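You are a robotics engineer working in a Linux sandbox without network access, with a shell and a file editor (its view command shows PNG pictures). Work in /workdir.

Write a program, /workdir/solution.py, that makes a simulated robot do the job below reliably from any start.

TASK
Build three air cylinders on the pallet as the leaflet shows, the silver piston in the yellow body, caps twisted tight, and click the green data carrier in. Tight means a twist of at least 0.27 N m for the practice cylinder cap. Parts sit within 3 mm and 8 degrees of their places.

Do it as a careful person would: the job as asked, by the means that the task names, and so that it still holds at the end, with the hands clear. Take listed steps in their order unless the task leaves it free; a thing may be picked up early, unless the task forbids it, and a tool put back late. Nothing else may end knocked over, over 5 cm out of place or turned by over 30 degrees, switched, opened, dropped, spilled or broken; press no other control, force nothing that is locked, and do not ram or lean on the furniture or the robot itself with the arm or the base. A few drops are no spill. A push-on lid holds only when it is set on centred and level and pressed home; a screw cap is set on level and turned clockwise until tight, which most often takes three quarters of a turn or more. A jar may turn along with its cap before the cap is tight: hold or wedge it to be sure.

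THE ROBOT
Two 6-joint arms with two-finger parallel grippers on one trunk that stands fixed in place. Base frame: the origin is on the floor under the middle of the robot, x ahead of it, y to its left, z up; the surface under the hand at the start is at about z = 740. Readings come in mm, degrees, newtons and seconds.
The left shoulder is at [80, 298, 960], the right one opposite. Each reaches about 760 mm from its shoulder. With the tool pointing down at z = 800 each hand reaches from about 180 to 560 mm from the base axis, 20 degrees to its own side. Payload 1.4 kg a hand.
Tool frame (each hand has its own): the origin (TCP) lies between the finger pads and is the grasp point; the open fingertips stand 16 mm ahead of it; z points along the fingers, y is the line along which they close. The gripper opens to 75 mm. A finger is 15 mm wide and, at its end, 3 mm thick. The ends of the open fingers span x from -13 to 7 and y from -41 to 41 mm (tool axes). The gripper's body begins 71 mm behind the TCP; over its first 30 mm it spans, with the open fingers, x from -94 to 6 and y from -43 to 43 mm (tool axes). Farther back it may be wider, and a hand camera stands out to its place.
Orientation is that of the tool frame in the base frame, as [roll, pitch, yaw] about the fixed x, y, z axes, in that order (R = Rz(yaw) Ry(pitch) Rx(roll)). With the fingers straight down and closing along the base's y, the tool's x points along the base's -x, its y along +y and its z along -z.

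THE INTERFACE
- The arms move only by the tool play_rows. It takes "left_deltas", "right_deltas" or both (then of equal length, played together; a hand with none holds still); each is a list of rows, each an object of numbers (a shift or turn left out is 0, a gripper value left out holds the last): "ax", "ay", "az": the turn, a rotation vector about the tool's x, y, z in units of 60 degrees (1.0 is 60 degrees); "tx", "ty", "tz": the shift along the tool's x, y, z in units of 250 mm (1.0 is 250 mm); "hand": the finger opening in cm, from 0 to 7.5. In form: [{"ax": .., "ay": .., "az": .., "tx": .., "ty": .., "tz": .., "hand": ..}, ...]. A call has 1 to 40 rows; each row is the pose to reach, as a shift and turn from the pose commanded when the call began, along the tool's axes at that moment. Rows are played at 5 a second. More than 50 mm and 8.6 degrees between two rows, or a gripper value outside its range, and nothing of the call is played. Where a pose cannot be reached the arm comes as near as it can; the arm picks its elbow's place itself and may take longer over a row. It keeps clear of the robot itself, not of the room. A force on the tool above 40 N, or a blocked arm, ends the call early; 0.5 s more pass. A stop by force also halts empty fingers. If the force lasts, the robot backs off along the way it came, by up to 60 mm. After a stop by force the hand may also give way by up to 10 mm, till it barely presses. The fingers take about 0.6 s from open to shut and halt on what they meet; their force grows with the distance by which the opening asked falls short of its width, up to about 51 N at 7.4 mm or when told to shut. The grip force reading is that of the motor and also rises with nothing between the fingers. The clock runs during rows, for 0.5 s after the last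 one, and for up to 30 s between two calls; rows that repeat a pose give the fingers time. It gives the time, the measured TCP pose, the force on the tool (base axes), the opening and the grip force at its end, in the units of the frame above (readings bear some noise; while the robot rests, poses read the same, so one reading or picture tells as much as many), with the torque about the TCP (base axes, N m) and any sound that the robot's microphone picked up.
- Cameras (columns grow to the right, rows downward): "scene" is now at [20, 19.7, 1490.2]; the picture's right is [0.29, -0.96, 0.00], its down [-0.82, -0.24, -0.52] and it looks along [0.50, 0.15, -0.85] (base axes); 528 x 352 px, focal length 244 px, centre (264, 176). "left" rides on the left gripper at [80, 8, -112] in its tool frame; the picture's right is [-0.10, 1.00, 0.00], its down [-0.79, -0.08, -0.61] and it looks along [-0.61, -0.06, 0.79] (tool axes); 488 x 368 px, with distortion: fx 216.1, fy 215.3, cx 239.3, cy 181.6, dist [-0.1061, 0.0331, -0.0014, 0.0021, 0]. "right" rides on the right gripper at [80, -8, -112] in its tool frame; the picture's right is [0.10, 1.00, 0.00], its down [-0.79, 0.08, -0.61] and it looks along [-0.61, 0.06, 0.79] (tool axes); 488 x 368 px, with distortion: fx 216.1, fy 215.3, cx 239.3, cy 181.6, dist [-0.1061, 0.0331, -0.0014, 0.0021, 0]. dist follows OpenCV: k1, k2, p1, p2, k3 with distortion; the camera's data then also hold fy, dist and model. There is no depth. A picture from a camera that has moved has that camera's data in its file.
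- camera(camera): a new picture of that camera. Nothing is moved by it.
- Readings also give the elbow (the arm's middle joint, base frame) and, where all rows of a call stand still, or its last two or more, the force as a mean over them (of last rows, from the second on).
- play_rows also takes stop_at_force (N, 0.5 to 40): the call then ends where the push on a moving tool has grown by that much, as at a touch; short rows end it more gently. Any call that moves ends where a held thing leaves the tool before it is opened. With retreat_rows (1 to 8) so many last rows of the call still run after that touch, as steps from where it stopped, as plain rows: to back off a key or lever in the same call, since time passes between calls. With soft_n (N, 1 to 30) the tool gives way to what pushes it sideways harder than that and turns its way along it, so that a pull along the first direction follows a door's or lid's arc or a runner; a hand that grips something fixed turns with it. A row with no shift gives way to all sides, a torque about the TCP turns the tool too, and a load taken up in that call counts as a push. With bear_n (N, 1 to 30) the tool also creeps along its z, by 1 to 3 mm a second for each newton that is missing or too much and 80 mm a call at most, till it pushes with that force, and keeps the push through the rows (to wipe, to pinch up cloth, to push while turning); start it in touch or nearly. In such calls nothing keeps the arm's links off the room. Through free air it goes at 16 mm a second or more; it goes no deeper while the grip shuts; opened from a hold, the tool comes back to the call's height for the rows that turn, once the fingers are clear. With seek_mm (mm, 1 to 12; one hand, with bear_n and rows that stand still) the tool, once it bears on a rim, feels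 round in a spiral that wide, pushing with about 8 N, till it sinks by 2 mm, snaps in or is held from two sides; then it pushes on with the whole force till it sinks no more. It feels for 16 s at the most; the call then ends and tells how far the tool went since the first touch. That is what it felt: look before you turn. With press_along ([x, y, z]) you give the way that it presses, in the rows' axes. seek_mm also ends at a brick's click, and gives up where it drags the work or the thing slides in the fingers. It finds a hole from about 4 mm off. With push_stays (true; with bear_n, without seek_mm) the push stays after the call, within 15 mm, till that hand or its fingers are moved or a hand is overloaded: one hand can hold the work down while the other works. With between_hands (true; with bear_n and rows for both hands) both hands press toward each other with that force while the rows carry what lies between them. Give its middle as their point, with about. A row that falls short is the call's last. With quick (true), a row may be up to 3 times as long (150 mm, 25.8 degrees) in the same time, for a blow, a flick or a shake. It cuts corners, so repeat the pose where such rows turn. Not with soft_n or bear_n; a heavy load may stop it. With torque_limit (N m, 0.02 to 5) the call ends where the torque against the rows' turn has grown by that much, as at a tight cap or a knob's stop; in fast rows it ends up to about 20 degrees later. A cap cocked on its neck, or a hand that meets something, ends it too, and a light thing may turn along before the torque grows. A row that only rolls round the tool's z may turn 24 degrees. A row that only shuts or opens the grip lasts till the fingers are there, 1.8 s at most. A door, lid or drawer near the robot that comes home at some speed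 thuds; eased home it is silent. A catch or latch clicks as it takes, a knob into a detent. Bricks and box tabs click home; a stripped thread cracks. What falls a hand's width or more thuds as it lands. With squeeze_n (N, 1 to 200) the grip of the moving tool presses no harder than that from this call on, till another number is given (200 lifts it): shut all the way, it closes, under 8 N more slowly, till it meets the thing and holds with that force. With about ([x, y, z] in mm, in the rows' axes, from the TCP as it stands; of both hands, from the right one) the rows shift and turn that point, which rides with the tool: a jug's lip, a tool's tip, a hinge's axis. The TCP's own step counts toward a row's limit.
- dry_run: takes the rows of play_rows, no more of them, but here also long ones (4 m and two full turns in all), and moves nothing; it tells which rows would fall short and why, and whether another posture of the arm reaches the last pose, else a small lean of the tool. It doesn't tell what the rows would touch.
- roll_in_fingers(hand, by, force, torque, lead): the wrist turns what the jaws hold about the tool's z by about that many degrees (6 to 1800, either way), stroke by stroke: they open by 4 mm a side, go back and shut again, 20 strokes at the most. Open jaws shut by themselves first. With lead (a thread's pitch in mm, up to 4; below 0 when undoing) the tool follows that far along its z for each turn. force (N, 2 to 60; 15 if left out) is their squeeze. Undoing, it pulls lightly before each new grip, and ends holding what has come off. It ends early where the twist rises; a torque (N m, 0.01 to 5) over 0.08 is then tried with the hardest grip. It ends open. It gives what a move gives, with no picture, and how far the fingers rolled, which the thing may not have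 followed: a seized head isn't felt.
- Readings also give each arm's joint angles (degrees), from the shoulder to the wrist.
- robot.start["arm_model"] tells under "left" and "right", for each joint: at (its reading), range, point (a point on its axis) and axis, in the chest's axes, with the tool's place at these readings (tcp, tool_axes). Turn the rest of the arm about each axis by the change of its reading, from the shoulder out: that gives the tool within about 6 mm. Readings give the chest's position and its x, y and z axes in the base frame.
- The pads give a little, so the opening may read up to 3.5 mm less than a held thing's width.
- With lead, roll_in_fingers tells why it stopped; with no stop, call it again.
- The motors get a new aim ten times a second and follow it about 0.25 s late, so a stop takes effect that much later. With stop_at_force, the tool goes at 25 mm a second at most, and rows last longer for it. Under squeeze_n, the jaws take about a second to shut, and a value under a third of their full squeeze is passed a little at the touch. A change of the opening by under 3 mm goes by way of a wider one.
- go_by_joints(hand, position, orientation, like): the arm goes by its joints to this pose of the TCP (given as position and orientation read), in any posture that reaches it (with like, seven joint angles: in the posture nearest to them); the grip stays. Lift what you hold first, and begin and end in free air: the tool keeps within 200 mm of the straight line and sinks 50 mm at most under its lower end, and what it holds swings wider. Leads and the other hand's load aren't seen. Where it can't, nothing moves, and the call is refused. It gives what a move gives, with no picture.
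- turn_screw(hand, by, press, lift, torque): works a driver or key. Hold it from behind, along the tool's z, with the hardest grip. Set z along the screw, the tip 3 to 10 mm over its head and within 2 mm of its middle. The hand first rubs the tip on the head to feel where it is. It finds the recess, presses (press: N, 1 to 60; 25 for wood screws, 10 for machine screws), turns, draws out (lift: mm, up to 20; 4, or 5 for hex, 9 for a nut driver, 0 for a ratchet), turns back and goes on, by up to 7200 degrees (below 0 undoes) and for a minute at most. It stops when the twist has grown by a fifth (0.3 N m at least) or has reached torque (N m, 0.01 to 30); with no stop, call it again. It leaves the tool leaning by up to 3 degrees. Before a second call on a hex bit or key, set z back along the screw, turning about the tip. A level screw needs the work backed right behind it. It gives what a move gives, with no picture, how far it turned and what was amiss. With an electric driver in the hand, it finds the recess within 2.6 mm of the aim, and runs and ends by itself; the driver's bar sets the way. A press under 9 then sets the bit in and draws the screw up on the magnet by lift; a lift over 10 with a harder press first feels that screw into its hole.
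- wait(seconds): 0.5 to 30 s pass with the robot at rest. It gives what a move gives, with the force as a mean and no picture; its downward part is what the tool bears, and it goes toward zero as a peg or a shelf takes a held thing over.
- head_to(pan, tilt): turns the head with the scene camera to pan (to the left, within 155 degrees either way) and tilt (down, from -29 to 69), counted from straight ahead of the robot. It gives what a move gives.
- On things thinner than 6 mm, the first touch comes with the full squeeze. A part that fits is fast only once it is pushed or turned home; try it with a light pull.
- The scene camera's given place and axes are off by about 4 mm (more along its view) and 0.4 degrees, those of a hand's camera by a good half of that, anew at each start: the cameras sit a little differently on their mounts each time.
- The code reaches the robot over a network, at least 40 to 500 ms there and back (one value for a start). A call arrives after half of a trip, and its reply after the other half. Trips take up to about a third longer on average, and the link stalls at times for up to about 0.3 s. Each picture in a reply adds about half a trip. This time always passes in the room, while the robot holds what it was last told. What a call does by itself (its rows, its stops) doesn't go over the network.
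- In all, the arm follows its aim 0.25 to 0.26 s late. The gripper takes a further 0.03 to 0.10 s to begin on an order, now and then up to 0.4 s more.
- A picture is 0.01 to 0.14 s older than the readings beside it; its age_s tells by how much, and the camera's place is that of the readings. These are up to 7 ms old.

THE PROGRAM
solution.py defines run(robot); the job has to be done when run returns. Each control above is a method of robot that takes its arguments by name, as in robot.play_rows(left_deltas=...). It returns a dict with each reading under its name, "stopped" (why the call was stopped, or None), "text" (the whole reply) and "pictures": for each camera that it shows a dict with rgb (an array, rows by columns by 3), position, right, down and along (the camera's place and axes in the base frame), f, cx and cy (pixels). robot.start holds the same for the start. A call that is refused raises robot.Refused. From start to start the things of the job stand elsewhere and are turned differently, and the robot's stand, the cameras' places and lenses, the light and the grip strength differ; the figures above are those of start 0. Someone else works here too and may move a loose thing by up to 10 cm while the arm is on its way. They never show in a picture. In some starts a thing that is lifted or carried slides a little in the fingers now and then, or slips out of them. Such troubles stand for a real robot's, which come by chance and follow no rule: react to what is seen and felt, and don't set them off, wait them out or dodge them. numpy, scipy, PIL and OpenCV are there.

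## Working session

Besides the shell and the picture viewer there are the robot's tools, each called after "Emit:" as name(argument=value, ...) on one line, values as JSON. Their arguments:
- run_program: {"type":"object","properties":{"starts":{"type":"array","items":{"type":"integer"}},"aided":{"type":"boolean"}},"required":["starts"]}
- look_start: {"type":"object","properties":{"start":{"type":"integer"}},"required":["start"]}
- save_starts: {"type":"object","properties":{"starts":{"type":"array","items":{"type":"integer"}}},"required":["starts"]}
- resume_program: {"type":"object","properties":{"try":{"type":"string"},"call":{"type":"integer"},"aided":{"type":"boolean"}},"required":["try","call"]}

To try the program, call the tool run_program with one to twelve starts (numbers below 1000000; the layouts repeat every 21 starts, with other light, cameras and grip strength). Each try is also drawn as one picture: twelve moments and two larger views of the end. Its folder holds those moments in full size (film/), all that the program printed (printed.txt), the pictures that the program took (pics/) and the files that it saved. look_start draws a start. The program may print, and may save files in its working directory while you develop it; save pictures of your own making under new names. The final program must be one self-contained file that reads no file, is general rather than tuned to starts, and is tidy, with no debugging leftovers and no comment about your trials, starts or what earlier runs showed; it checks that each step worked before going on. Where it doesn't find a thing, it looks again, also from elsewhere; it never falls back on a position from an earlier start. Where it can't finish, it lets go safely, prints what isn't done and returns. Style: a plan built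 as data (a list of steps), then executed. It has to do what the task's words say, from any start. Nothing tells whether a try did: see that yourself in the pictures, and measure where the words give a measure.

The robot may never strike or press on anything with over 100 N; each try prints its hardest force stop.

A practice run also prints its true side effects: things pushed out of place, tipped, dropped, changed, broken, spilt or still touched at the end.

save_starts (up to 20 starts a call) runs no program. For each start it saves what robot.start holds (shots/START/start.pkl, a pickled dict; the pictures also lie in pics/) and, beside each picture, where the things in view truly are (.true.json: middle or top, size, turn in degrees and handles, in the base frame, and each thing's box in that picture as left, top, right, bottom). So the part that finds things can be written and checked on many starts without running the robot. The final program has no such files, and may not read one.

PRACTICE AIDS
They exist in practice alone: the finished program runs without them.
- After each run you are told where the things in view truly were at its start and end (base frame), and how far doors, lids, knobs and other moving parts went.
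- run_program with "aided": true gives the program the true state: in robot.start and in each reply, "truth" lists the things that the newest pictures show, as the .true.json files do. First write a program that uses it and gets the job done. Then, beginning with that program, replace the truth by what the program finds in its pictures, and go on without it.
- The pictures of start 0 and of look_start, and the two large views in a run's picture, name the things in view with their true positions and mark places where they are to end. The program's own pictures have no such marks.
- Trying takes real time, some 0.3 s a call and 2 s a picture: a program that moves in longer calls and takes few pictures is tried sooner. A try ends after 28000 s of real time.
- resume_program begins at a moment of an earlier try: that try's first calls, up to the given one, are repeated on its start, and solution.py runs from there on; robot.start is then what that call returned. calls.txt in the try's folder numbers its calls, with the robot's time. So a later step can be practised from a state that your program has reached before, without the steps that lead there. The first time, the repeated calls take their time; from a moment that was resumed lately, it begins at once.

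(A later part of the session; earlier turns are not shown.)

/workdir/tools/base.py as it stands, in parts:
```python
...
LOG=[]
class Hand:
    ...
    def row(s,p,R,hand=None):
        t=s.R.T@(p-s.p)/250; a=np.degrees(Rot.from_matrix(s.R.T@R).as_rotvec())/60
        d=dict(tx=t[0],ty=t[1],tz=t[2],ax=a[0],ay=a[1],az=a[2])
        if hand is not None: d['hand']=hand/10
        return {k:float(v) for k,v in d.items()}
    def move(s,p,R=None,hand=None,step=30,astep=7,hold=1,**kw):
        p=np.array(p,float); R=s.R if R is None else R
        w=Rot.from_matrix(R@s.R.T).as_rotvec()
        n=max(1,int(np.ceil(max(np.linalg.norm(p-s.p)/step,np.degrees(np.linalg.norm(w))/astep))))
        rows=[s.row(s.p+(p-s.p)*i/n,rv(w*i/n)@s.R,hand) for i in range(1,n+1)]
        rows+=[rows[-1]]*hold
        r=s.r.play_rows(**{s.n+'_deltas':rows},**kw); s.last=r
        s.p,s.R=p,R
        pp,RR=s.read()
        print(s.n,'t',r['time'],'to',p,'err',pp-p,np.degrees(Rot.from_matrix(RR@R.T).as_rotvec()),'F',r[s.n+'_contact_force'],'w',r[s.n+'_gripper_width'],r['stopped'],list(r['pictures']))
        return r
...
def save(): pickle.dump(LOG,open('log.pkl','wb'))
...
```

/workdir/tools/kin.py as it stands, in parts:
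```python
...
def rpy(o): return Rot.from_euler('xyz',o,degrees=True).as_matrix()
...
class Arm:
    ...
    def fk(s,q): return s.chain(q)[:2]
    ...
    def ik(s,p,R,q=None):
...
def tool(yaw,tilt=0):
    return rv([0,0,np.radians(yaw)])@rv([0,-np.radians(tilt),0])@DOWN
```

```bash
cd /workdir; ls runs/004_start3 runs/004_start3/pics | head -70; head -c 3500 runs/004_start3/printed.txt; head -5 runs/004_start3/calls.txt
cat > tools/sheet.py <<'E'
import sys,pickle,numpy as np,cv2
from PIL import Image
def sheet(ims,cols,out,scale=1,crop=None,labels=None):
    o=[]
    for i,im in enumerate(ims):
        if crop: im=im[crop[1]:crop[3],crop[0]:crop[2]]
        im=cv2.resize(np.ascontiguousarray(im),None,fx=scale,fy=scale,interpolation=cv2.INTER_CUBIC)
        if labels: cv2.putText(im,str(labels[i]),(3,16),0,0.55,(255,255,0),1,cv2.LINE_AA)
        o.append(im)
    h=max(i.shape[0] for i in o); w=max(i.shape[1] for i in o); rows=-(-len(o)//cols)
    W=np.zeros((rows*h,cols*w,3),np.uint8)
    for i,im in enumerate(o): W[(i//cols)*h:(i//cols)*h+im.shape[0],(i%cols)*w:(i%cols)*w+im.shape[1]]=im
    Image.fromarray(W).save(out)
def rgb(r): return list(r['pictures'].values())[0]['rgb']
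E
python3 - <<'E'
import sys; sys.path.insert(0,'tools')
from sheet import *
L=pickle.load(open('runs/004_start3/log.pkl','rb'))
print([t for t,_ in L])
sheet([rgb(r) for t,r in L if t.startswith('leaf')][1:],2,'tmp/a.png',2,crop=(30,0,460,270))
E
```

```text
runs/004_start3:
calls.txt
film
film.png
log.pkl
pics
printed.txt
solution.py

runs/004_start3/pics:
000_left.json
000_left.png
000_right.json
000_right.png
000_scene.json
000_scene.png
001_scene.json
001_scene.png
004_left.json
004_left.png
007_left.json
007_left.png
009_left.json
009_left.png
011_left.json
011_left.png
014_left.json
014_left.png
016_left.json
016_left.png
019_left.json
019_left.png
021_left.json
021_left.png
023_left.json
023_left.png
025_left.json
025_left.png
029_left.json
029_left.png
031_left.json
031_left.png
034_left.json
034_left.png
037_left.json
037_left.png
040_left.json
040_left.png
042_left.json
042_left.png
046_right.json
046_right.png
048_right.json
048_right.png
052_right.json
052_right.png
054_right.json
054_right.png
[{'name': 'practice pallet', 'centre': [493.0, 73.0, 754.0], 'size': [220.0, 120.0, 28.0], 'yaw': -90.0, 'tilt': 0, 'foot_top_z': [740.0, 768.0]}]
dict_keys(['stopped', 'text', 'taken', 'truth', 'pictures'])
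taken
left t 3.0 to [450. 300. 900.] err [-9.8  3.6  0.5] [ 0.78  1.31 -0.1 ] F [-8.5, 1.5, -1.4] w 75.1 None []
time: 3.0
left_position: [440.2, 303.6, 900.5]
left_orientation: [179.7, 18.5, 159.8]
left_contact_force: [-8.5, 1.5, -1.4]
left_moment: [0.09, 0.11, 0.0]
left_gripper_width: 75.1
left_gripper_force: 0.0
left_joint angles: [-1.0, 18.7, 0.0, 100.5, 43.4, 83.7, -20.2]
left_elbow: [164.8, 301.9, 1210.1]
right_position: [269.9, -450.2, 986.5]
right_orientation: [-179.5, -1.0, 179.2]
right_contact_force: [0.8, -0.4, 0.0]
right_moment: [0.01, -0.03, 0.05]
right_gripper_width: 75.1
right_gripper_force: 0.1
right_joint angles: [-30.2, 5.6, 0.0, 97.4, 77.6, 90.9, -29.4]
right_elbow: [99.9, -322.9, 1223.0]
left joints allow a turn about the tool's z of: [100.0, -140.0]
chest position: [-0.1, 0.1, 960.0]
chest axes: [[1.0, 0.0, 0.0], [0.0, 1.0, 0.0], [0.0, 0.0, 1.0]]
head pan, tilt: [1.7, 62.2]
left t 5.1 to [560. 170. 900.] err [-11.    2.2  -1.6] [ 0.38  1.66 -1.13] F [-8.2, 3.0, 0.0] w 75.1 None []
left t 6.6 to [600. 170. 930.] err [-0.7 -2.2  8.5] [-0.53 -1.84 -0.12] F [-10.9, 1.8, -1.4] w 75.1 None []
left t 8.5 to [600.  60. 930.] err [-1.1 -2.6  7.8] [-0.91 -1.2  -1.17] F [-11.6, 5.1, -2.9] w 75.1 None []
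left t 10.2 to [600.  60. 850.] err [-0.4 -2.  12.2] [-0.34  0.09 -1.05] F [1.5, -0.6, 2.4] w 75.1 None []
left t 12.1 to [600. 170. 850.] err [ -3.1   4.  -16.2] [0.99 2.37 1.15] F [9.7, -3.8, -2.3] w 75.1 None []
left t 14.6 to [470. 110. 850.] err [4.6 2.3 6.1] [ 0.13 -1.97 -0.39] F [-13.7, 7.3, -1.6] w 75.1 None []
left t 16.0 to [470. 110. 800.] err [ 1.9  3.4 11.6] [ 0.64 -0.87 -0.4 ] F [1.5, -0.2, 2.6] w 75.1 None []
left t 17.5 to [450.  80. 800.] err [0.8 2.2 3.3] [ 0.73 -0.06 -0.7 ] F [5.9, -4.0, 1.4] w 75.1 None []
left t 19.0 to [400.  70. 830.] err [-2.2  4.7 -7. ] [ 1.49  1.15 -0.71] F [7.6, -5.3, -0.1] w 75.1 None []
left t 20.5 to [393.  70. 775.] err [ 4.3  2.2 13.3] [ 0.07 -0.98 -0.2 ] F [1.2, 0.5, 3.6] w 75.1 None []
left t 22.2 to [393.  70. 850.] err [  0.    5.2 -15.6] [ 1.22  0.72 -0.21] F [-0.7, 2.0, -2.7] w 75.1 None []
left t 25.5 to [390. 423. 850.] err [-3.   0.4  3.6] [ 1.03 -0.47  0.61] F [-8.3, -3.2, 0.7] w 75.1 None []
left t 27.0 to [390. 423. 795.] err [0.9 3.3 9.1] [ 0.96 -0.29  0.5 ] F [1.2, 0.1, 2.1] w 75.1 None []
left t 28.7 to [390. 423. 795.] err [2.3 3.1 1.7] [ 1.61 -1.64  0.18] F [-10.3, -4.0, 0.2] w 75.1 None []
left t 30.4 to [390. 423. 850.] err [-3.2  1.1 -3.3] [-0.02  1.8   0.29] F [7.3, 2.0, 0.1] w 75.1 None []
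left t 32.7 to [550. 340. 850.] err [-2.1  3.   7.8] [ 0.49 -0.4   1.03] F [-13.1, -1.2, -1.7] w 75.1 None []
left t 34.2 to [550. 340. 800.] err [-1.5  3.4 11.6] [ 0.48 -0.3   0.83] F [0.0, -0.2, 2.5] w 75.1 None []
left t 36.2 to [520. 340. 800.] err [ -6.8  -1.6 -14.7] [-0.01  3.1   0.4 ] F [7.4, -0.3, -3.2] w 75.1 None []
left t 38.5 to [400. 400. 900.] err [ 1.8 -4.7  1.2] [-0.79 -1.8   0.39] F [-7.3, -2.3, -1.5] w 75.1 None []
right t 41.4 to [ 402. -234.  850.] err [-7.9 -4.8  2.3] [-0.26  0.87  0.4 ] F [-7.0, -3.6, -1.1] w 75.1 None []
right t 42.8 to [ 402. -234.  790.] err [ 2.5 -2.3  7.9] [-0.05 -0.31  0.2 ] F [0.5, 0.3, 1.7] w 75.1 None []
right t 44.3 to [ 402. -234.  850.] err [-2.1 -3.3 -9.3] [-0.22  0.67  0.2 ] F [0.8, -0.8, -2.6] w 75.1 None []
right t1 0.1 s camera
2 3.0 s play_rows
3 5.1 s play_rows
4 5.2 s camera
5 6.6 s play_rows
['scene', 'leaf1', 'leaf1', 'leaf2', 'leaf3', 'leaf4', 'pal', 'pal', 'pal', 'spring', 'spring', 'yellow', 'yellow', 'yellow', 'cap', 'cap', 'cap', 'black', 'black', 'carrier', 'carrier']
```

View /workdir/tmp/a.png

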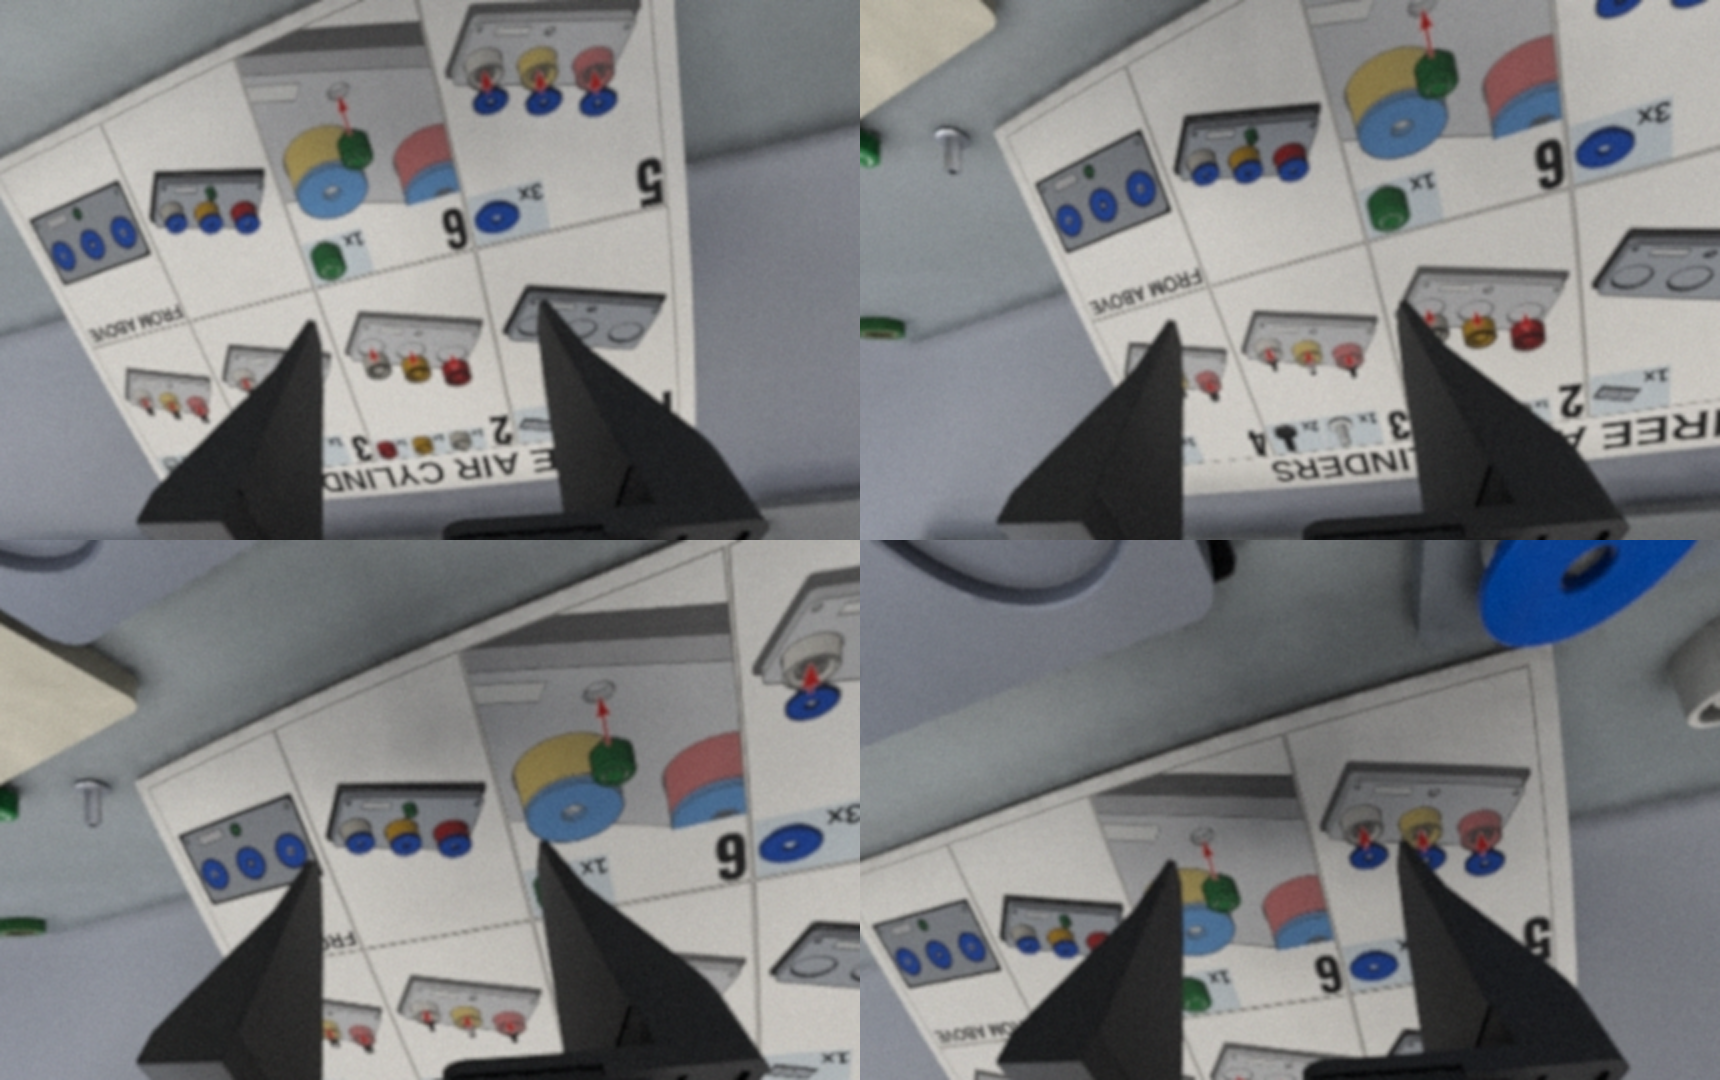

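```bash
cd /workdir; python3 - <<'E'
import sys; sys.path.insert(0,'tools')
from sheet import *
L=pickle.load(open('runs/004_start3/log.pkl','rb'))
f=lambda i: rgb(L[i][1])[::-1,::-1]
sheet([f(i) for i in [6,8,10,12]],2,'tmp/a.png',2,crop=(50,90,440,368))
sheet([f(i) for i in [13,15,16,18,20,19]],3,'tmp/b.png',2.5,crop=(130,110,370,330))
E
```

```text
(no output)
```

View /workdir/tmp/a.png

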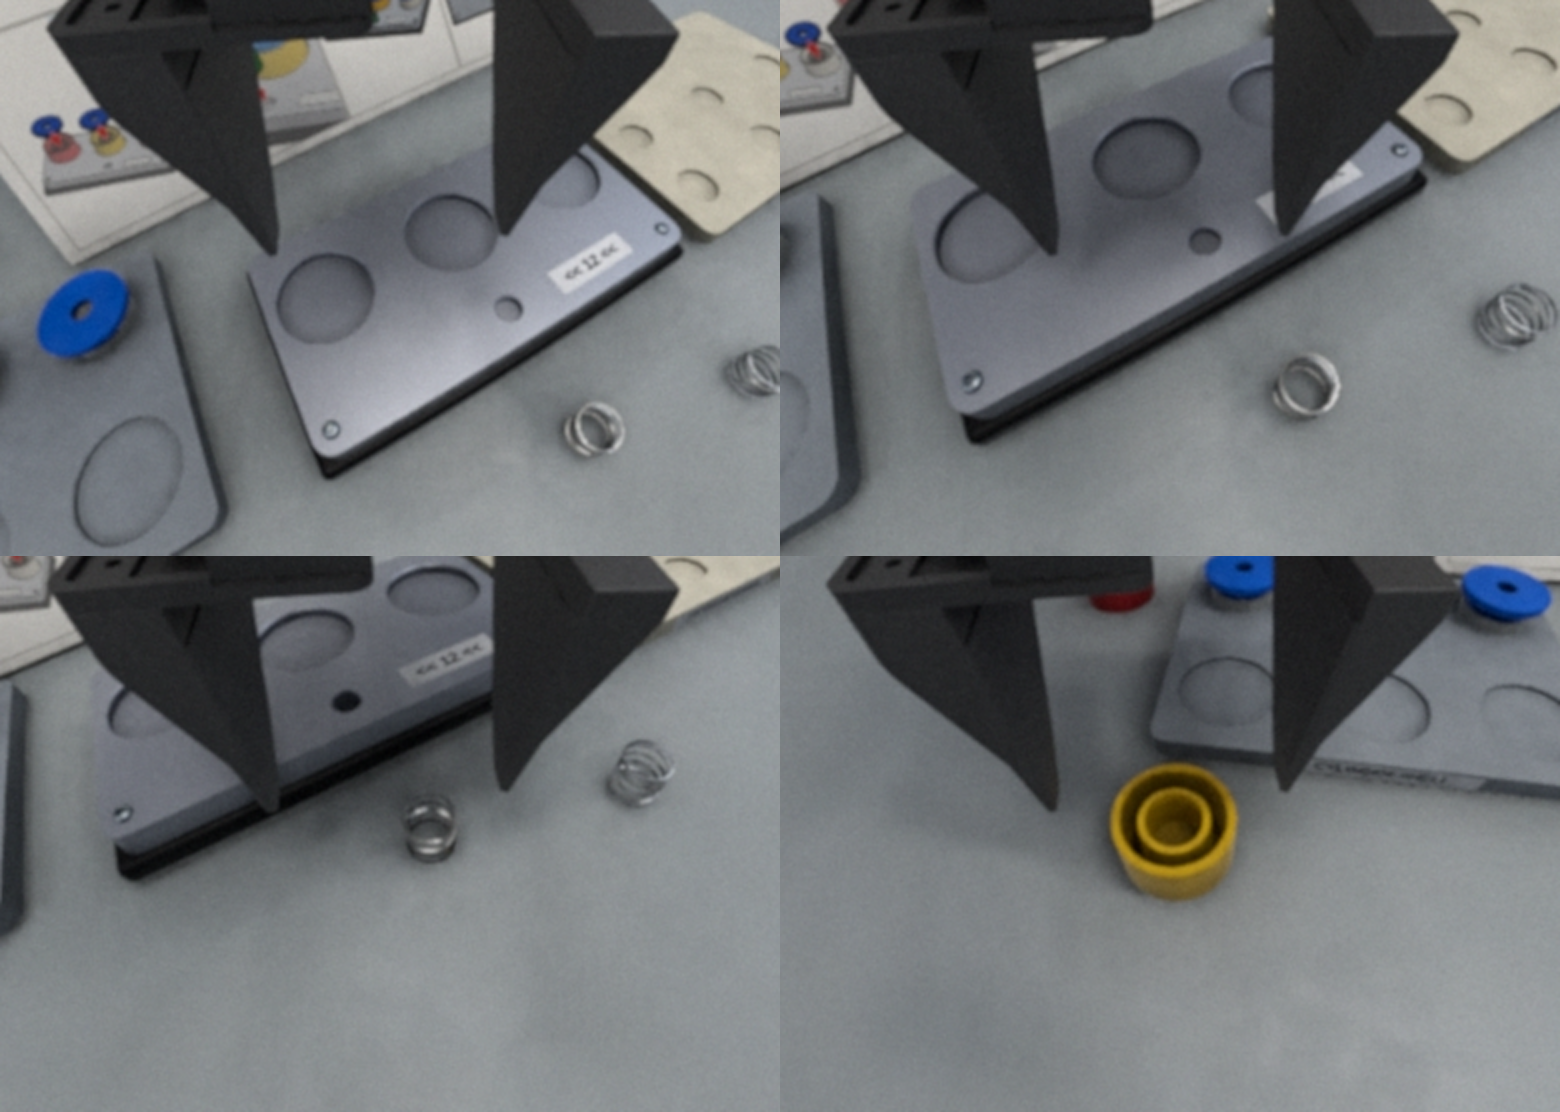

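View /workdir/tmp/b.png

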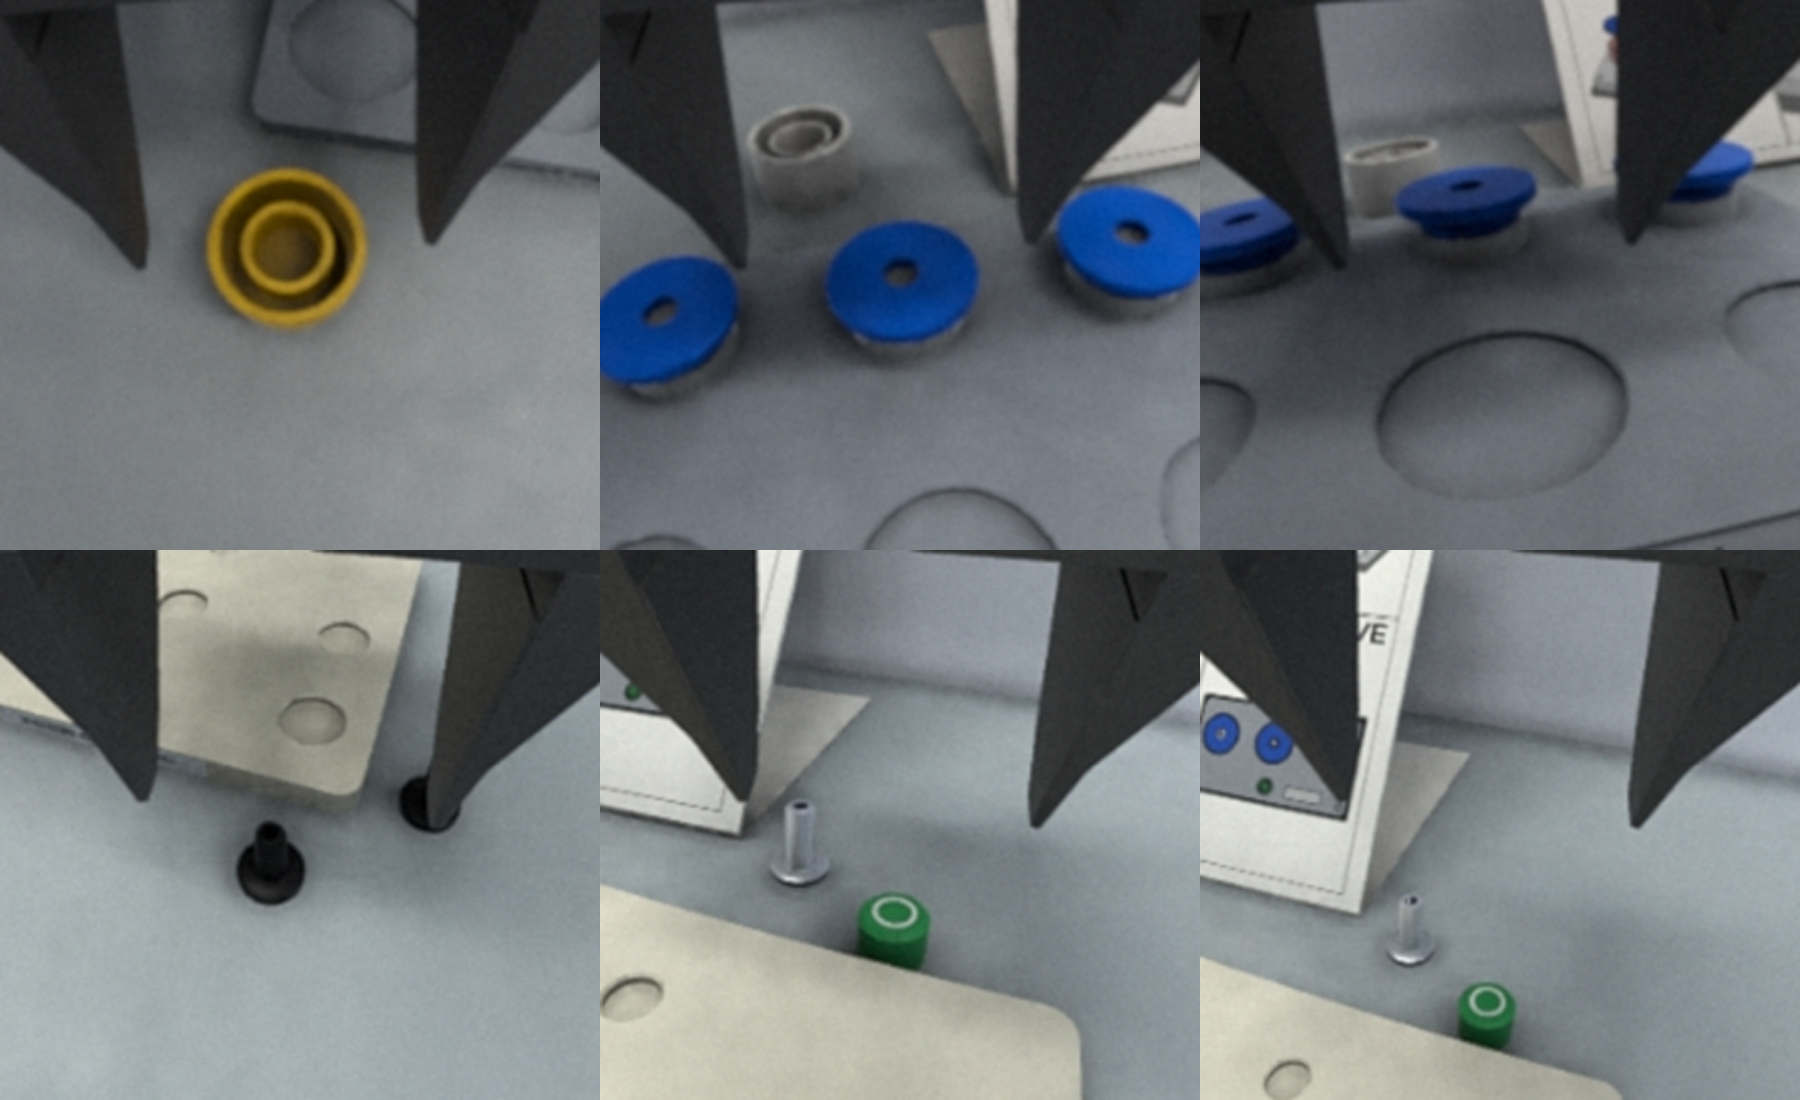

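```bash
cd /workdir; cat > tmp/e2.py <<'E'
def jmove(H,q,hold=1,n=None,**kw):
    q0=H.q; p,R=H.arm.fk(q)
    n=n or max(1,int(np.ceil(max(np.abs(q-q0).max()/np.radians(4),np.linalg.norm(p-H.p)/25,np.linalg.norm(Rot.from_matrix(R@H.R.T).as_rotvec())/np.radians(6)))))
    rows=[H.row(*H.arm.fk(q0+(q-q0)*i/n)) for i in range(1,n+1)]; rows+=[rows[-1]]*hold
    r=H.r.play_rows(**{H.n+'_deltas':rows},**kw); H.last=r; H.p,H.R,H.q=p,R,q
    LOG.append(('j',H.n,q,{k:v for k,v in r.items() if k not in('pictures','truth','text')}))
    return r
def run(robot):
    rng=np.random.default_rng(1)
    LOG.append(('start',robot.start))
    pal=[t for t in robot.start['truth'] if 'pallet' in t['name']][0]; c=np.array(pal['centre'])
    for name,sg in (('left',1),('right',-1)):
        H=Hand(robot,name); H.q,_=H.arm.ik(H.p,H.R)
        if name=='left':
            O=Hand(robot,'right'); O.move([250,-420,980],tool(0,0))
        else:
            H.p,H.R=O.p,O.R; H.q,_=H.arm.ik(H.p,H.R)
        q,_=H.arm.ik(np.array([450,sg*200,900]),tool(-sg*15,10)); jmove(H,q)
        for k in list(np.arange(0,4.1,0.5))+list(np.arange(3.5,-2.1,-0.5))+list(np.arange(-1.75,1.6,0.25)):
            jmove(H,q+np.radians(k))
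        for w in (1,3,10):
            r=robot.wait(seconds=w); LOG.append(('j',H.n,H.q,{k:v for k,v in r.items() if k not in('pictures','truth','text')}))
        n=0
        while n<30:
            p=c+[rng.uniform(-60,60),rng.uniform(-80,80),0]; p[2]=rng.uniform(830,900)
            az=np.degrees(np.arctan2(p[1]-sg*300,p[0]-60))
            q,ok=H.arm.ik(p,tool(az+rng.uniform(-50,50),rng.uniform(-15,25)))
            if not ok or q[2]>np.radians(165): continue
            if n%3: 
                q=H.q+np.radians(rng.uniform(-3,3,6))
                if H.arm.fk(q)[0][2]<825: continue
            jmove(H,q); r=robot.camera(camera=name); LOG.append(('pic',name,r['pictures'][name])); n+=1
        q,_=H.arm.ik(np.array([250,sg*450,950]),tool(0,0)); jmove(H,q)
    LOG.append(('pic','scene',robot.camera(camera='scene')['pictures']['scene']))
    save()
E
cat tools/kin.py tools/base.py tmp/e2.py > solution.py
```

```text
(no output)
```

Emit:
run_program(starts=[3,9,17], aided=true)

```text
start 3: the program ran to its end; ended at 255 s after 202 calls; force stops 0; side effects: none; picture: runs/005_start3/film.png
truly, at the start (base frame, mm): practice pallet middle [493.0, 73.0, 754.0], turned -90.0 degrees; red practice cylinder body middle [570.0, 502.0, 755.0], turned 139.0 degrees; black practice piston middle [402.0, -234.0, 754.0], turned -65.0 degrees; yellow practice cylinder body middle [390.0, 423.0, 755.0], turned 60.0 degrees; silver practice piston middle [635.0, -163.0, 754.0], turned 60.0 degrees; practice spring middle [370.0, -15.0, 750.0], turned 28.0 degrees; white practice cylinder body middle [658.0, 376.0, 755.0], turned 46.0 degrees; black practice piston middle [444.0, -280.0, 754.0], turned 72.0 degrees; practice spring middle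 [393.0, 70.0, 750.0], turned 173.0 degrees; practice cylinder cap middle [558.0, 416.0, 768.0], turned -89.0 degrees; practice cylinder cap middle [560.0, 340.0, 768.0], turned -89.0 degrees; practice cylinder cap middle [562.0, 264.0, 768.0], turned -89.0 degrees; data carrier middle [604.0, -205.0, 750.0], turned -91.0 degrees; cylinder shell board middle [518.0, 339.0, 753.0], turned -89.0 degrees
truly, at the end (base frame, mm): practice pallet middle [493.0, 73.0, 754.0], turned -90.0 degrees; red practice cylinder body middle [570.0, 502.0, 755.0], turned 139.0 degrees; black practice piston middle [402.0, -234.0, 754.0], turned -65.0 degrees; practice spring middle [516.0, -306.0, 750.0], turned 23.0 degrees; yellow practice cylinder body middle [390.0, 423.0, 755.0], turned 60.0 degrees; silver practice piston middle [635.0, -163.0, 754.0], turned 60.0 degrees; practice spring middle [370.0, -15.0, 750.0], turned 28.0 degrees; white practice cylinder body middle [658.0, 376.0, 755.0], turned 46.0 degrees; black practice piston middle [444.0, -280.0, 754.0], turned 72.0 degrees; practice spring middle [393.0, 70.0, 750.0], turned 173.0 degrees; practice cylinder cap middle [558.0, 416.0, 768.0], turned -89.0 degrees; practice cylinder cap middle [560.0, 340.0, 768.0], turned -89.0 degrees; practice cylinder cap middle [562.0, 264.0, 768.0], turned -89.0 degrees; data carrier middle [604.0, -205.0, 750.0], turned -91.0 degrees; cylinder shell board middle [518.0, 339.0, 753.0], turned -89.0 degrees; piston and spring board middle [510.0, -155.0, 747.0], turned -90.0 degrees
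right t 1.2 to [ 250. -420.  980.] err [-2.  -4.7  1.7] [-0.1  1.4  0.2] F [2.9, -4.5, 3.3] w 75.1 None []

start 9: the program ran to its end; ended at 254 s after 202 calls; force stops 0; side effects: none; picture: runs/005_start9/film.png
truly, at the start (base frame, mm): practice pallet middle [419.0, 70.0, 754.0], turned 2.0 degrees; red practice cylinder body middle [650.0, 338.0, 755.0], turned 4.0 degrees; black practice piston middle [413.0, -269.0, 754.0], turned 46.0 degrees; practice spring middle [378.0, -34.0, 750.0], turned -33.0 degrees; yellow practice cylinder body middle [379.0, 232.0, 755.0], turned -159.0 degrees; silver practice piston middle [632.0, -158.0, 754.0], turned -6.0 degrees; practice spring middle [612.0, -195.0, 750.0], turned 4.0 degrees; white practice cylinder body middle [597.0, 163.0, 755.0], turned 91.0 degrees; black practice piston middle [612.0, -57.0, 754.0], turned -90.0 degrees; practice cylinder cap middle [560.0, 410.0, 768.0], turned -89.0 degrees; practice cylinder cap middle [561.0, 334.0, 768.0], turned -89.0 degrees; practice cylinder cap middle [562.0, 258.0, 768.0], turned -89.0 degrees; data carrier middle [391.0, -74.0, 750.0], turned 168.0 degrees; cylinder shell board middle [519.0, 333.0, 753.0], turned -89.0 degrees
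truly, at the end (base frame, mm): practice pallet middle [419.0, 70.0, 754.0], turned 2.0 degrees; red practice cylinder body middle [650.0, 338.0, 755.0], turned 4.0 degrees; black practice piston middle [413.0, -269.0, 754.0], turned 46.0 degrees; practice spring middle [378.0, -34.0, 750.0], turned -33.0 degrees; yellow practice cylinder body middle [379.0, 232.0, 755.0], turned -159.0 degrees; silver practice piston middle [632.0, -158.0, 754.0], turned -6.0 degrees; practice spring middle [612.0, -195.0, 750.0], turned 4.0 degrees; white practice cylinder body middle [597.0, 163.0, 755.0], turned 91.0 degrees; black practice piston middle [612.0, -57.0, 754.0], turned -90.0 degrees; practice spring middle [577.0, -284.0, 750.0], turned 165.0 degrees; practice cylinder cap middle [560.0, 410.0, 768.0], turned -89.0 degrees; practice cylinder cap middle [561.0, 334.0, 768.0], turned -89.0 degrees; practice cylinder cap middle [562.0, 258.0, 768.0], turned -89.0 degrees; data carrier middle [391.0, -74.0, 750.0], turned 168.0 degrees; cylinder shell board middle [519.0, 333.0, 753.0], turned -89.0 degrees; piston and spring board middle [510.0, -155.0, 747.0], turned -90.0 degrees
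right t 1.3 to [ 250. -420.  980.] err [ 7.2 -5.7 -0.3] [-0.4 -1.4  0.3] F [4.2, -3.0, 2.3] w 75.0 None []

start 17: the program ran to its end; ended at 330 s after 202 calls; force stops 0; side effects: none; picture: runs/005_start17/film.png
truly, at the start (base frame, mm): practice pallet middle [498.0, 79.0, 754.0], turned -88.0 degrees; red practice cylinder body middle [446.0, 508.0, 755.0], turned -170.0 degrees; black practice piston middle [448.0, -327.0, 754.0], turned 22.0 degrees; practice spring middle [630.0, -158.0, 750.0], turned 57.0 degrees; yellow practice cylinder body middle [620.0, 356.0, 755.0], turned 23.0 degrees; practice spring middle [363.0, -62.0, 750.0], turned -123.0 degrees; white practice cylinder body middle [636.0, 461.0, 755.0], turned -112.0 degrees; black practice piston middle [373.0, 230.0, 754.0], turned -140.0 degrees; practice spring middle [398.0, -110.0, 750.0], turned -153.0 degrees; practice cylinder cap middle [552.0, 411.0, 768.0], turned -90.0 degrees; practice cylinder cap middle [552.0, 335.0, 768.0], turned -90.0 degrees; practice cylinder cap middle [552.0, 259.0, 768.0], turned -90.0 degrees; data carrier middle [417.0, -171.0, 750.0], turned -179.0 degrees; cylinder shell board middle [510.0, 335.0, 753.0], turned -90.0 degrees
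truly, at the end (base frame, mm): practice pallet middle [498.0, 79.0, 754.0], turned -88.0 degrees; red practice cylinder body middle [446.0, 508.0, 755.0], turned -170.0 degrees; black practice piston middle [448.0, -327.0, 754.0], turned 22.0 degrees; yellow practice cylinder body middle [620.0, 356.0, 755.0], turned 23.0 degrees; practice spring middle [363.0, -62.0, 750.0], turned -123.0 degrees; white practice cylinder body middle [636.0, 461.0, 755.0], turned -112.0 degrees; black practice piston middle [373.0, 230.0, 754.0], turned -140.0 degrees; practice spring middle [398.0, -110.0, 750.0], turned -153.0 degrees; practice cylinder cap middle [552.0, 411.0, 768.0], turned -90.0 degrees; practice cylinder cap middle [552.0, 335.0, 768.0], turned -90.0 degrees; practice cylinder cap middle [552.0, 259.0, 768.0], turned -90.0 degrees; data carrier middle [417.0, -171.0, 750.0], turned -179.0 degrees; cylinder shell board middle [510.0, 335.0, 753.0], turned -90.0 degrees; piston and spring board middle [510.0, -155.0, 747.0], turned -90.0 degrees
right t 1.4 to [ 250. -420.  980.] err [-2.7 -0.3 -1.2] [1.1  1.3  0.29] F [4.4, -3.2, 1.6] w 74.9 None []
```

```bash
cd /workdir; cat > tmp/an1.py <<'E'
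import sys; sys.path.insert(0,'tools')
from kin import *; import pickle
np.set_printoptions(precision=2,suppress=True,linewidth=200)
for s in [3,9,17]:
    L=pickle.load(open(f'runs/005_start{s}/log.pkl','rb')); st=L[0][1]
    for h in ['left','right']:
        A=Arm(st,h); js=[e for e in L if e[0]=='j' and e[1]==h]
        Q=[];C=[]
        for e in js:
            r=e[3]; q,ok=A.ik(np.array(r[h+'_position']),rpy(r[h+'_orientation']),np.radians(np.array(r[h+'_joint angles'])[J]))
            Q.append(q);C.append(e[2])
        Q=np.degrees(Q);C=np.degrees(C)
        if s==3 and h=='left':
            for i in range(40): print(np.round(C[i,0]-C[0,0],2),Q[i]-C[0],C[i]-Q[i])
        dq=np.diff(Q,axis=0); E=(C-Q)[1:]
        print(s,h)
        for j in range(6):
            up=E[39:][dq[39:,j]>0.5,j]; dn=E[39:][dq[39:,j]<-0.5,j]
            print('   ',j,'up %.2f+-%.2f dn %.2f+-%.2f'%(up.mean(),up.std(),dn.mean(),dn.std()),' small steps: up %.2f+-%.2f dn %.2f+-%.2f'%(E[5:9,j].mean(),E[5:9,j].std(),E[17:21,j].mean(),E[17:21,j].std()))
E
python3 tmp/an1.py
```

```text
0.0 [-0.07 -1.32  1.37  1.25 -0.53 -0.96] [ 0.07  1.32 -1.37 -1.25  0.53  0.96]
0.0 [-0.03 -1.3   1.37  0.94 -0.5  -0.72] [ 0.03  1.3  -1.37 -0.94  0.5   0.72]
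0.5 [ 0.27 -1.22  1.49  0.73 -0.34 -0.33] [ 0.23  1.72 -0.99 -0.23  0.84  0.83]
1.0 [ 0.73 -0.26  1.43  0.84 -0.06  0.13] [ 0.27  1.26 -0.43  0.16  1.06  0.87]
1.5 [1.26 0.2  1.43 0.87 0.52 0.75] [0.24 1.3  0.07 0.63 0.98 0.75]
2.0 [1.78 0.65 1.57 1.2  1.29 1.36] [0.22 1.35 0.43 0.8  0.71 0.64]
2.5 [2.16 0.89 1.98 1.46 1.74 1.95] [0.34 1.61 0.52 1.04 0.76 0.55]
3.0 [2.58 1.55 2.32 1.88 2.01 2.07] [0.42 1.45 0.68 1.12 0.99 0.93]
3.5 [3.11 2.22 2.72 2.37 2.72 3.  ] [0.39 1.28 0.78 1.13 0.78 0.5 ]
4.0 [3.5  2.43 3.33 2.75 2.87 3.1 ] [0.5  1.57 0.67 1.25 1.13 0.9 ]
3.5 [3.44 2.43 3.3  2.7  2.88 3.23] [0.06 1.07 0.2  0.8  0.62 0.27]
3.0 [3.24 2.4  3.24 2.68 2.88 3.13] [-0.24  0.6  -0.24  0.32  0.12 -0.13]
2.5 [2.98 2.46 3.15 2.71 2.78 3.07] [-0.48  0.04 -0.65 -0.21 -0.28 -0.57]
2.0 [2.34 2.41 3.1  2.6  2.68 2.84] [-0.34 -0.41 -1.1  -0.6  -0.68 -0.84]
1.5 [1.99 2.32 3.03 2.62 2.56 2.28] [-0.49 -0.82 -1.53 -1.12 -1.06 -0.78]
1.0 [1.44 2.37 2.13 2.13 1.96 1.63] [-0.44 -1.37 -1.13 -1.13 -0.96 -0.63]
0.5 [0.92 2.05 2.06 1.6  1.34 1.11] [-0.42 -1.55 -1.56 -1.1  -0.84 -0.61]
0.0 [0.46 1.97 1.13 1.3  1.   0.55] [-0.46 -1.97 -1.13 -1.3  -1.   -0.55]
-0.5 [-0.19  1.38  0.61  0.71  0.33  0.01] [-0.31 -1.88 -1.11 -1.21 -0.83 -0.51]
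-1.0 [-0.55  0.64  0.74 -0.18 -0.04 -0.35] [-0.45 -1.64 -1.74 -0.82 -0.96 -0.65]
-1.5 [-1.16  0.45 -0.16 -0.17 -0.66 -0.95] [-0.34 -1.95 -1.34 -1.33 -0.84 -0.55]
-2.0 [-1.64 -0.62 -0.34 -1.11 -1.12 -1.4 ] [-0.36 -1.38 -1.66 -0.89 -0.88 -0.6 ]
-1.75 [-1.6  -0.56 -0.43 -1.08 -1.11 -1.37] [-0.15 -1.19 -1.32 -0.67 -0.64 -0.38]
-1.5 [-1.47 -0.7  -0.23 -1.24 -1.01 -1.34] [-0.03 -0.8  -1.27 -0.26 -0.49 -0.16]
-1.25 [-1.37 -0.61 -0.39 -1.07 -1.01 -1.34] [ 0.12 -0.64 -0.86 -0.18 -0.24  0.09]
-1.0 [-1.3  -0.7  -0.23 -1.24 -1.02 -1.37] [ 0.3  -0.3  -0.77  0.24  0.02  0.37]
-0.75 [-1.24 -0.66 -0.26 -1.15 -0.9  -1.3 ] [ 0.49 -0.09 -0.49  0.4   0.15  0.55]
-0.5 [-0.87 -0.63 -0.26 -1.19 -0.91 -1.33] [ 0.37  0.13 -0.24  0.69  0.41  0.83]
-0.25 [-0.63 -0.65 -0.22 -1.21 -0.81 -0.9 ] [ 0.38  0.4  -0.03  0.96  0.56  0.65]
0.0 [-0.33 -0.56 -0.27 -1.16 -0.83 -0.51] [0.33 0.56 0.27 1.16 0.83 0.51]
0.25 [-0.23 -0.54 -0.09 -1.16 -0.59 -0.32] [0.48 0.79 0.34 1.41 0.84 0.57]
0.5 [ 0.17 -0.64  0.12 -0.67 -0.32 -0.02] [0.33 1.14 0.38 1.17 0.82 0.52]
0.75 [ 0.43 -0.55  0.04 -0.39 -0.05  0.32] [0.32 1.3  0.71 1.14 0.8  0.43]
1.0 [ 0.75 -0.17  0.13  0.14  0.06  0.34] [0.25 1.17 0.87 0.86 0.94 0.66]
1.25 [ 0.95 -0.22  0.64  0.08  0.33  0.74] [0.3  1.47 0.61 1.17 0.92 0.51]
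1.5 [1.1  0.02 0.81 0.27 0.47 0.99] [0.4  1.48 0.69 1.23 1.03 0.51]
1.5 [1.11 0.09 0.78 0.33 0.47 0.99] [0.39 1.41 0.72 1.17 1.03 0.51]
1.5 [1.14 0.13 0.88 0.29 0.47 1.02] [0.36 1.37 0.62 1.21 1.03 0.48]
1.5 [1.26 0.18 1.07 0.35 0.57 1.04] [0.24 1.32 0.43 1.15 0.93 0.46]
1.06 [  1.16  27.85 -35.07  17.56  -0.58  40.55] [-0.1   1.67 -1.36  1.26 -0.97  0.71]
3 left
    0 up 0.31+-0.12 dn -0.22+-0.14  small steps: up 0.41+-0.06 dn -0.37+-0.05
    1 up 1.74+-0.43 dn -1.80+-0.28  small steps: up 1.48+-0.13 dn -1.71+-0.22
    2 up 0.64+-0.37 dn -1.24+-0.97  small steps: up 0.66+-0.09 dn -1.46+-0.25
    3 up 1.48+-0.30 dn -1.17+-0.32  small steps: up 1.13+-0.07 dn -1.06+-0.21
    4 up 0.94+-0.16 dn -0.90+-0.15  small steps: up 0.92+-0.15 dn -0.88+-0.05
    5 up 0.75+-0.16 dn -0.67+-0.18  small steps: up 0.72+-0.20 dn -0.58+-0.05
3 right
    0 up 0.48+-0.10 dn -0.33+-0.13  small steps: up 0.56+-0.07 dn -0.56+-0.08
    1 up 1.07+-0.87 dn -1.92+-0.59  small steps: up 1.40+-0.13 dn -1.79+-0.09
    2 up 0.11+-1.07 dn -0.26+-1.64  small steps: up 0.83+-0.15 dn -1.09+-0.06
    3 up 0.67+-0.80 dn -0.71+-0.51  small steps: up 0.87+-0.09 dn -1.08+-0.11
    4 up 0.98+-0.15 dn -0.94+-0.10  small steps: up 0.90+-0.16 dn -0.93+-0.11
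    5 up 0.96+-0.18 dn -0.96+-0.09  small steps: up 0.88+-0.17 dn -0.92+-0.09
9 left
    0 up 0.15+-0.17 dn -0.19+-0.15  small steps: up 0.21+-0.08 dn -0.45+-0.07
    1 up 1.86+-0.22 dn -1.78+-0.35  small steps: up 1.24+-0.20 dn -1.89+-0.26
    2 up 0.68+-0.30 dn -1.85+-0.41  small steps: up 0.99+-0.16 dn -1.29+-0.32
    3 up 1.55+-0.31 dn -1.19+-0.11  small steps: up 0.92+-0.07 dn -1.15+-0.16
    4 up 1.24+-0.13 dn -1.10+-0.12  small steps: up 1.10+-0.08 dn -1.27+-0.03
    5 up 1.01+-0.16 dn -0.98+-0.23  small steps: up 0.70+-0.07 dn -0.86+-0.08
9 right
    0 up 0.22+-0.19 dn -0.32+-0.19  small steps: up 0.56+-0.07 dn -0.59+-0.08
    1 up 0.85+-1.43 dn -1.80+-0.37  small steps: up 1.54+-0.10 dn -1.78+-0.32
    2 up 0.46+-0.70 dn -0.55+-1.16  small steps: up 0.33+-0.08 dn -1.42+-0.53
    3 up 1.12+-1.07 dn -1.50+-0.32  small steps: up 1.53+-0.25 dn -1.28+-0.23
    4 up 1.15+-0.07 dn -1.04+-0.09  small steps: up 1.06+-0.10 dn -1.12+-0.06
    5 up 0.78+-0.20 dn -0.79+-0.17  small steps: up 0.82+-0.07 dn -0.65+-0.07
17 left
    0 up 0.39+-0.14 dn -0.36+-0.17  small steps: up 0.53+-0.06 dn -0.54+-0.04
    1 up 1.60+-0.32 dn -1.97+-0.35  small steps: up 1.41+-0.19 dn -2.03+-0.17
    2 up 0.35+-0.49 dn -0.87+-0.52  small steps: up 0.70+-0.25 dn -1.05+-0.23
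    3 up 1.22+-0.37 dn -1.05+-0.33  small steps: up 1.02+-0.18 dn -1.15+-0.22
    4 up 1.00+-0.09 dn -1.06+-0.14  small steps: up 1.10+-0.05 dn -0.99+-0.14
    5 up 0.94+-0.13 dn -1.03+-0.18  small steps: up 0.84+-0.10 dn -0.97+-0.16
17 right
    0 up 0.26+-0.16 dn -0.32+-0.13  small steps: up 0.34+-0.07 dn -0.43+-0.11
    1 up 0.83+-0.62 dn -1.72+-1.16  small steps: up 1.63+-0.02 dn -2.27+-0.16
    2 up 0.58+-0.74 dn 0.21+-1.12  small steps: up 0.73+-0.06 dn -0.76+-0.30
    3 up 0.39+-0.58 dn -0.76+-0.62  small steps: up 0.88+-0.13 dn -1.08+-0.21
    4 up 0.86+-0.36 dn -0.99+-0.10  small steps: up 1.03+-0.11 dn -1.08+-0.10
    5 up 0.83+-0.15 dn -0.85+-0.17  small steps: up 0.55+-0.10 dn -0.76+-0.09
```

```bash
cd /workdir; python3 - <<'E'
import sys; sys.path.insert(0,'tools')
from sheet import *
ims=[];lab=[]
for s in [3,9,17]:
    L=pickle.load(open(f'runs/005_start{s}/log.pkl','rb')); P=[e for e in L if e[0]=='pic']
    print({k:v for k,v in P[0][2].items() if k in('f','fy','cx','cy','dist')})
    for i in [3,15,33,48]: ims.append(P[i][2]['rgb'][::-1,::-1]); lab.append((s,i))
sheet(ims,4,'tmp/a.png',1,labels=lab)
E
```

```text
{'f': 216.1, 'cx': 239.3, 'cy': 181.6, 'fy': 215.3, 'dist': array([-0.1061,  0.0331, -0.0014,  0.0021,  0.    ])}
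{'f': 216.1, 'cx': 239.3, 'cy': 181.6, 'fy': 215.3, 'dist': array([-0.1061,  0.0331, -0.0014,  0.0021,  0.    ])}
{'f': 216.1, 'cx': 239.3, 'cy': 181.6, 'fy': 215.3, 'dist': array([-0.1061,  0.0331, -0.0014,  0.0021,  0.    ])}
```

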